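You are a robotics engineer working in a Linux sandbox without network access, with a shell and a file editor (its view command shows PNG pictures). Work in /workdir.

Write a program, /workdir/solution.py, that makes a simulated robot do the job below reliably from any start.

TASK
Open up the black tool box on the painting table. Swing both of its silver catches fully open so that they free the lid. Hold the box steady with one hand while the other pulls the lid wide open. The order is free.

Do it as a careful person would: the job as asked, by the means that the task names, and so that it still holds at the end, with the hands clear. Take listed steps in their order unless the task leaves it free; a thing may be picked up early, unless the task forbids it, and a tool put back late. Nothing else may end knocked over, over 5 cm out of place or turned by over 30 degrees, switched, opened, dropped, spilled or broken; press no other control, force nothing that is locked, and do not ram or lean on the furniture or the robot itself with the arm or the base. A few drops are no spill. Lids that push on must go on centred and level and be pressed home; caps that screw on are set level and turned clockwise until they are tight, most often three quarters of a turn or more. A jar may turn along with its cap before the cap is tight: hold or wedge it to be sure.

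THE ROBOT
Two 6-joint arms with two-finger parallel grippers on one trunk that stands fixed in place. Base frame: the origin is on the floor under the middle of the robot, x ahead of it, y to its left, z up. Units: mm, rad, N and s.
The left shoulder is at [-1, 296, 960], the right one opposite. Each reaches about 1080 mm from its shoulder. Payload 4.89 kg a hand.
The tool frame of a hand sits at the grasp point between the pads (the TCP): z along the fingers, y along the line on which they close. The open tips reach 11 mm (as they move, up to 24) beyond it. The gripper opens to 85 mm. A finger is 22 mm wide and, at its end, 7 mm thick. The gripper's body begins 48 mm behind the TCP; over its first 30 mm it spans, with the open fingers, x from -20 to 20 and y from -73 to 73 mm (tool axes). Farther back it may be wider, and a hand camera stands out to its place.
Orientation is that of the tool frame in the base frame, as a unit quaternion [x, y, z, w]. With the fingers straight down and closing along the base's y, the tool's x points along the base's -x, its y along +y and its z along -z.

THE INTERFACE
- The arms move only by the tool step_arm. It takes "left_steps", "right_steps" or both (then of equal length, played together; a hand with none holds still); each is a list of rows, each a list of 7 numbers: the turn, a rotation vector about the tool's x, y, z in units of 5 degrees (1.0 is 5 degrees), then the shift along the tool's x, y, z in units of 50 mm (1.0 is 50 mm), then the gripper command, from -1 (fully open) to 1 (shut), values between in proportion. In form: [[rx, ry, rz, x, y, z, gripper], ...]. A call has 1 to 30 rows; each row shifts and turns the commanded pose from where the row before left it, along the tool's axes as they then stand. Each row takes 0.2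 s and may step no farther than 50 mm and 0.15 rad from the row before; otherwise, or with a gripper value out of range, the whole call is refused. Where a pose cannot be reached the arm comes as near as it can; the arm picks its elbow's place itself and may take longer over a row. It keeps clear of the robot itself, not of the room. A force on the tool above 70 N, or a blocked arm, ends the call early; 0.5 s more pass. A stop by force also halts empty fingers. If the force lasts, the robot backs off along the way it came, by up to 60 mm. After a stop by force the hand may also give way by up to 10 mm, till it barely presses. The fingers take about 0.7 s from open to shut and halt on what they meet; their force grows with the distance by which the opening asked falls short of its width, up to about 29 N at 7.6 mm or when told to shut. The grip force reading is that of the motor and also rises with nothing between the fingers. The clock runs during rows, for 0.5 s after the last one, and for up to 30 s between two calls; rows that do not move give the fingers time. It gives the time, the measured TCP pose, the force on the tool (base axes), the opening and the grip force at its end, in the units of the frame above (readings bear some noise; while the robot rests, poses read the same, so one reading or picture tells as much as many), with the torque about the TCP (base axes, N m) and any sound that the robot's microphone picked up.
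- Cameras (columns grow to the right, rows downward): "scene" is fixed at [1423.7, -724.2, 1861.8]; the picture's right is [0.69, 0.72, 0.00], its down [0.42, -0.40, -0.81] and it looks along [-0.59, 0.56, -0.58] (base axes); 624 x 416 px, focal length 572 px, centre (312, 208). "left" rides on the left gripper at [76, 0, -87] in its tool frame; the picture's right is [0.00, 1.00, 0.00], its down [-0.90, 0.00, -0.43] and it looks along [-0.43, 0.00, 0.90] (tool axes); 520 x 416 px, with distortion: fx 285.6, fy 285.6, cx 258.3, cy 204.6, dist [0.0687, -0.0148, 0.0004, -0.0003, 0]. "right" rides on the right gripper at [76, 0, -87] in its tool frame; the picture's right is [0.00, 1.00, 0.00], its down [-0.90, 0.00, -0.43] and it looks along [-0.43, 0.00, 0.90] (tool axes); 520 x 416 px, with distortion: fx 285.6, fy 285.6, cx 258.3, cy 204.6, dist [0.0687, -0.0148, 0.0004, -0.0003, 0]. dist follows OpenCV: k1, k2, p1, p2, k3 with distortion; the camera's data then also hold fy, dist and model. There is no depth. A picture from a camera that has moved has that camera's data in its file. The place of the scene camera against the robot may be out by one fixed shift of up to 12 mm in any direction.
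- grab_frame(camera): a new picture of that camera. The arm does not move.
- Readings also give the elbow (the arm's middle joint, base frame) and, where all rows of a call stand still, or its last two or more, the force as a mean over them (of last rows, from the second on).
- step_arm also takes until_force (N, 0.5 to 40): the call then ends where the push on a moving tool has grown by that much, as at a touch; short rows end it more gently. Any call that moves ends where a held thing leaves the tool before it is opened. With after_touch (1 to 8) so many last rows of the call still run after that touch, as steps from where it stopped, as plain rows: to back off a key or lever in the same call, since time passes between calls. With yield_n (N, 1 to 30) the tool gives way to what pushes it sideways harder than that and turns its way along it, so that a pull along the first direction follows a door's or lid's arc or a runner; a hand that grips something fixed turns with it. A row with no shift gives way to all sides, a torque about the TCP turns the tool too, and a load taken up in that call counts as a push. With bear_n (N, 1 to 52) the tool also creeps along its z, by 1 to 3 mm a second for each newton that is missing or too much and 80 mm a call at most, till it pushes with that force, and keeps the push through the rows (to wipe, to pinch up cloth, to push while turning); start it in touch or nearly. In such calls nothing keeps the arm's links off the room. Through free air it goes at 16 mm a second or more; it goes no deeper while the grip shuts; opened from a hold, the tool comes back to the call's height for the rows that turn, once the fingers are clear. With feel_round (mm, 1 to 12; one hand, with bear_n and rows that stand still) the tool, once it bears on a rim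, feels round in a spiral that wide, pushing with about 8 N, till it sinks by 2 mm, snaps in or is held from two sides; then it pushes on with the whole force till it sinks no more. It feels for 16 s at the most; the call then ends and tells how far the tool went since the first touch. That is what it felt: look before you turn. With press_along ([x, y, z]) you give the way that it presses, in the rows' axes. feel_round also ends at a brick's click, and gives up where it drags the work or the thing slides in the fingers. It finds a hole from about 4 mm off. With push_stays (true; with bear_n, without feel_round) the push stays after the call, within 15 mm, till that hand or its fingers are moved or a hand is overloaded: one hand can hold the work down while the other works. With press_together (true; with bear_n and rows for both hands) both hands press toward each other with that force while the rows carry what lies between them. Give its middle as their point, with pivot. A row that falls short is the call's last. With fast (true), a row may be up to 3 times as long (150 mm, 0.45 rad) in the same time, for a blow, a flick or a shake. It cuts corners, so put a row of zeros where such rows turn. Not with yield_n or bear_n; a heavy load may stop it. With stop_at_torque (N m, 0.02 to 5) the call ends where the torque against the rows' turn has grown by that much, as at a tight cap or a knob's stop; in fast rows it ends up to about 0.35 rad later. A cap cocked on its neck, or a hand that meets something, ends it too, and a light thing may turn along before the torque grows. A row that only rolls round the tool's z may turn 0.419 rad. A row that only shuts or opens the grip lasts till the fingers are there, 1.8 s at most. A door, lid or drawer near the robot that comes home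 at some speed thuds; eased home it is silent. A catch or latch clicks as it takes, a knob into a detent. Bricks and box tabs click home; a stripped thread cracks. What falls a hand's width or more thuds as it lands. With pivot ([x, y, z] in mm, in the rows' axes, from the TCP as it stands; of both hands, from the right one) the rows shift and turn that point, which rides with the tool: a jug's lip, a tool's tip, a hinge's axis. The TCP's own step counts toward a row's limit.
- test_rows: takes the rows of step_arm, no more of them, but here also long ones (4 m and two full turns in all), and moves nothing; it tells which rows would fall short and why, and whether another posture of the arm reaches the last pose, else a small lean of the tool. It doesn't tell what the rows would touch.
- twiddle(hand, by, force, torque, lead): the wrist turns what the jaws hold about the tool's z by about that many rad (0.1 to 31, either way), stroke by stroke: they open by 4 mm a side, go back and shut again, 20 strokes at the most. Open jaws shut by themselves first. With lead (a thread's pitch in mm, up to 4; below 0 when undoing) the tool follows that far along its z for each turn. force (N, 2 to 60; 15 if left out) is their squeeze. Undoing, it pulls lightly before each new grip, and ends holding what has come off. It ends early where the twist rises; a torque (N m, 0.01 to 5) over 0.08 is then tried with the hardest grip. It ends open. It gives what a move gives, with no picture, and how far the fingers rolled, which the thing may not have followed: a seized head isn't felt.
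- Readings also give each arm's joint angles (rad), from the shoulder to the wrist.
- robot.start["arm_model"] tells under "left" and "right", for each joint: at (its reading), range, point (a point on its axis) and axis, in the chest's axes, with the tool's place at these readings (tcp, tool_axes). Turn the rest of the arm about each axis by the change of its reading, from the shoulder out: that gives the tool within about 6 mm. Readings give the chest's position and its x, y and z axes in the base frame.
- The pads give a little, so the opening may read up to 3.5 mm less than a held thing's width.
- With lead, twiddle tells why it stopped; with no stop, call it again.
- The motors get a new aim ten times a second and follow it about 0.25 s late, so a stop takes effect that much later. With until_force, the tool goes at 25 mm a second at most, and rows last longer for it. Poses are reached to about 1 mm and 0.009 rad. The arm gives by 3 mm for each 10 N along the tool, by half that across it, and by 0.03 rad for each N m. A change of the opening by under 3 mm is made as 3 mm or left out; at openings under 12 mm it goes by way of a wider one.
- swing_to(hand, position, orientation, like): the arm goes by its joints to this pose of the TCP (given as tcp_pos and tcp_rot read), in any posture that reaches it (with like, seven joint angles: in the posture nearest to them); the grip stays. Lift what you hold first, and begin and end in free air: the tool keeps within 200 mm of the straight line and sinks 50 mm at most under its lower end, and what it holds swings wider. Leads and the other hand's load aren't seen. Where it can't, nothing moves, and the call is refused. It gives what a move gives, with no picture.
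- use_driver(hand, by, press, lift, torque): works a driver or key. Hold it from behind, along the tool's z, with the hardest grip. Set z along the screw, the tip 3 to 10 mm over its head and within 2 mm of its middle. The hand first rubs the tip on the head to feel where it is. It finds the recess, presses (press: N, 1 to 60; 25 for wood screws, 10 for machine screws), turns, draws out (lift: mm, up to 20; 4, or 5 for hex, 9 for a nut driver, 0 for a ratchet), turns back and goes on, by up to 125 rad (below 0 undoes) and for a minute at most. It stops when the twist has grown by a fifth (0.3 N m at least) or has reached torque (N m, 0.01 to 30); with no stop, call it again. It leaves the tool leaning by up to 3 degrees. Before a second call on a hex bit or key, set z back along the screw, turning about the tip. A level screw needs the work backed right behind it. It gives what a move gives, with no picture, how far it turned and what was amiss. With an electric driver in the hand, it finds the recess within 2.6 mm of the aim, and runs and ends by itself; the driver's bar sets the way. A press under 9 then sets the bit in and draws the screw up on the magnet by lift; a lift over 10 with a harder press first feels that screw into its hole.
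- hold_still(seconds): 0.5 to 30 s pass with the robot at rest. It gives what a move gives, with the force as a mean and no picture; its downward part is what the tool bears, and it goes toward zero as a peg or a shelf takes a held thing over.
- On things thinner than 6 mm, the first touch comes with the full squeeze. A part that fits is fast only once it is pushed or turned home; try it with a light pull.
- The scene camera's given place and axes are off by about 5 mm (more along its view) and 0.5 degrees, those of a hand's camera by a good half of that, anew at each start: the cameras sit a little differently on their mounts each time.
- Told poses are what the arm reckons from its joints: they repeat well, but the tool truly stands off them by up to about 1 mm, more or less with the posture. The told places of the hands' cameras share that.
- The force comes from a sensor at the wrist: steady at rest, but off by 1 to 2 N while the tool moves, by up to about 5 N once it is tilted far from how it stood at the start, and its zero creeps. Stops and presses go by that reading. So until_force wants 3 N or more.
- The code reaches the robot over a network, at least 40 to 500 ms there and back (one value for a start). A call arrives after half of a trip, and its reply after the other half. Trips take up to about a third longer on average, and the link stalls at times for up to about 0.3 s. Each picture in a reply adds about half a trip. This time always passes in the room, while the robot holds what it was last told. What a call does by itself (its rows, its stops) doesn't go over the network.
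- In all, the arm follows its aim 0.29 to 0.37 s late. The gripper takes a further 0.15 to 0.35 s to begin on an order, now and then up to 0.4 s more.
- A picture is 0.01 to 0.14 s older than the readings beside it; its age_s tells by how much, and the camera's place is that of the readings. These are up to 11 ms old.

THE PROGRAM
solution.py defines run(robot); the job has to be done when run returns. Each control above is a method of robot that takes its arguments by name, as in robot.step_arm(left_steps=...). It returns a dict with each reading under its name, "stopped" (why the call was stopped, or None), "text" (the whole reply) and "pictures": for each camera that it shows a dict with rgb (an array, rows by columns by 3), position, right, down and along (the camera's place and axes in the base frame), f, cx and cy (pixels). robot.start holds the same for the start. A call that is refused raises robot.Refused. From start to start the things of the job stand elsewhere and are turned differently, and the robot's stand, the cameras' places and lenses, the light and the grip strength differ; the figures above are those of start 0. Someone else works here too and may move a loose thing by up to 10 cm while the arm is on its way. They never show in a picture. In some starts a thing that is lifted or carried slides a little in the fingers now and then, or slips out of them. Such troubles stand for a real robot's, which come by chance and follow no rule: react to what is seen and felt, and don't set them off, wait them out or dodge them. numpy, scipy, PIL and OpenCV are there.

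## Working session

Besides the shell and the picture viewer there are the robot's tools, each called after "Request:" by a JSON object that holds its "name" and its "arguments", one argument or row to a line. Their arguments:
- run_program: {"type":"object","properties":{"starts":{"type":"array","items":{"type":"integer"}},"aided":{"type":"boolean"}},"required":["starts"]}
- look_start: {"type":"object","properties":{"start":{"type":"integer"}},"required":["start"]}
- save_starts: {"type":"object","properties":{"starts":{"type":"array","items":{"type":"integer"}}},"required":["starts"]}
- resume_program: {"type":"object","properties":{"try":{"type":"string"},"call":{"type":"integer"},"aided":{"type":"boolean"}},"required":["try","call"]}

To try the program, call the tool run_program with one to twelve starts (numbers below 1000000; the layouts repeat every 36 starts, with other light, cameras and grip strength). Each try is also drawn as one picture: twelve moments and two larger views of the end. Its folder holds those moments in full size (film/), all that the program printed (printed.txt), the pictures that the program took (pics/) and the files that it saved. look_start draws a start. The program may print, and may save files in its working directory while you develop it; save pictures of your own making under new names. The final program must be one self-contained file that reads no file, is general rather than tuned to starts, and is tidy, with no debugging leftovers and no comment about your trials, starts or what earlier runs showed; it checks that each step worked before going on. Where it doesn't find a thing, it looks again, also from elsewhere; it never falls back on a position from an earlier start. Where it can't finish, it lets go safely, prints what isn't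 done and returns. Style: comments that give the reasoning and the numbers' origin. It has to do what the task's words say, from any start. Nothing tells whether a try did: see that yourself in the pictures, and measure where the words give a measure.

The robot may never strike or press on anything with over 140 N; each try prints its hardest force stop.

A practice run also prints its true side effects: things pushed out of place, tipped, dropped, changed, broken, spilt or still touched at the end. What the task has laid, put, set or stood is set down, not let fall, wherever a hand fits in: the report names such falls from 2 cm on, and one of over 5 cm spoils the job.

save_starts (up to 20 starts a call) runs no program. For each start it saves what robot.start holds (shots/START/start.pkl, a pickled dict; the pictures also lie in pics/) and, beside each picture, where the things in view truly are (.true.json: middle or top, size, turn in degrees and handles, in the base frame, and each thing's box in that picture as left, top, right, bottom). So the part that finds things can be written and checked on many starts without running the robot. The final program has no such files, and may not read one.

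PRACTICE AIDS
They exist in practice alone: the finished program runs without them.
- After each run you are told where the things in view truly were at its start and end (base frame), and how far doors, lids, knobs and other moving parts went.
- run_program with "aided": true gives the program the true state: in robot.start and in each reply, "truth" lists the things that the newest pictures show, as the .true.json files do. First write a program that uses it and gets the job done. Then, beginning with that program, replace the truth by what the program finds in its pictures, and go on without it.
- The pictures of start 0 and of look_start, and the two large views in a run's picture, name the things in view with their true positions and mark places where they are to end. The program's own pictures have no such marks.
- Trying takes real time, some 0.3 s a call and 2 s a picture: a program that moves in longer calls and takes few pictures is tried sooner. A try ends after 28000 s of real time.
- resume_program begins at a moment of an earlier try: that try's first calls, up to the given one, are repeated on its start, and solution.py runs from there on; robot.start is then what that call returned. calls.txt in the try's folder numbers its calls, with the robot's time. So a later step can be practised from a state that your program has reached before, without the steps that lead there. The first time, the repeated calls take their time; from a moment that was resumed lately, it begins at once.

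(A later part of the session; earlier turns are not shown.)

View /workdir/runs/038_start204483/film.png

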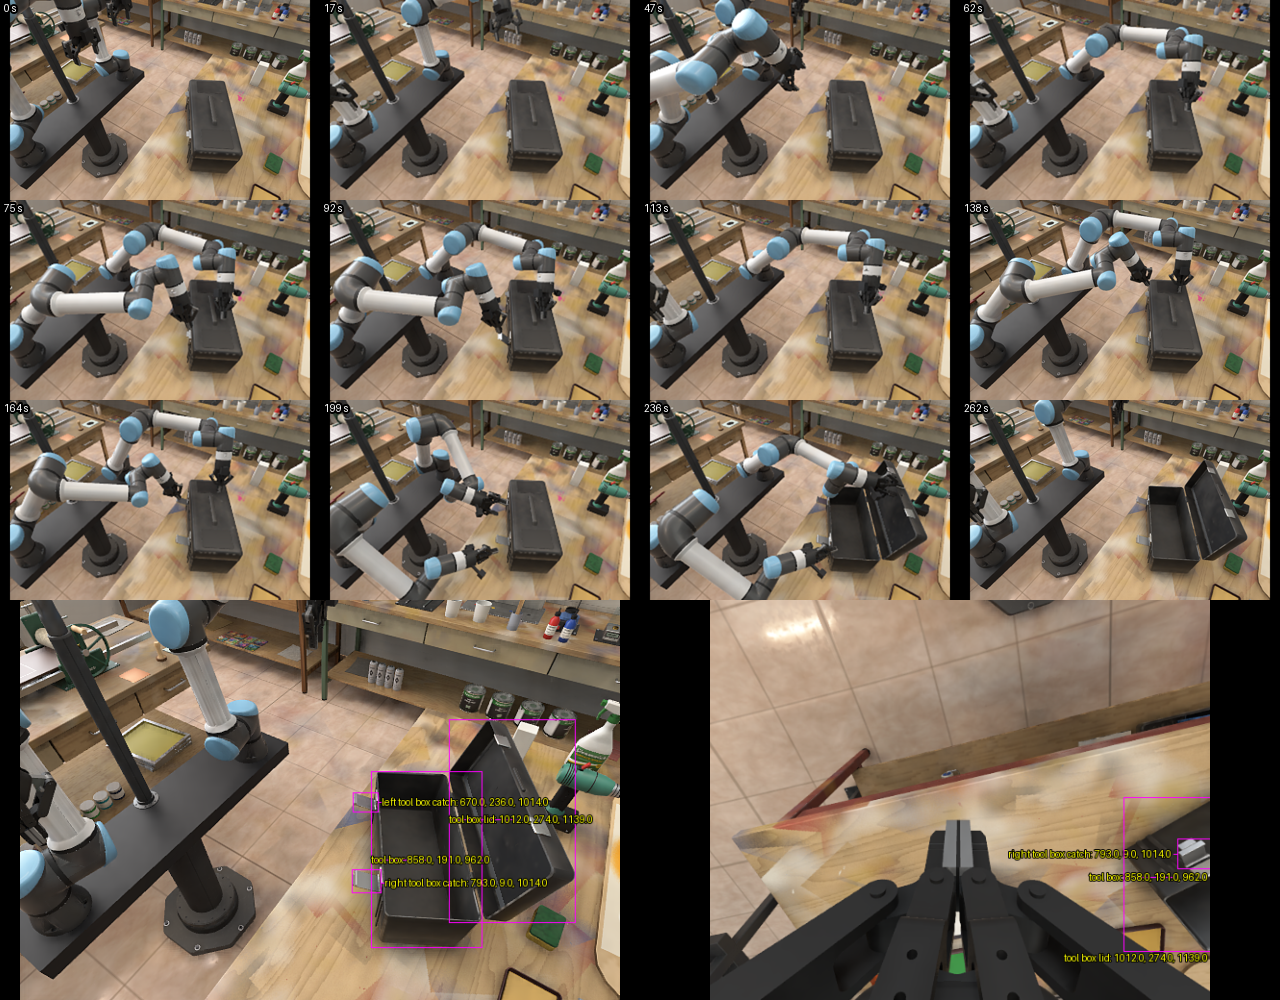

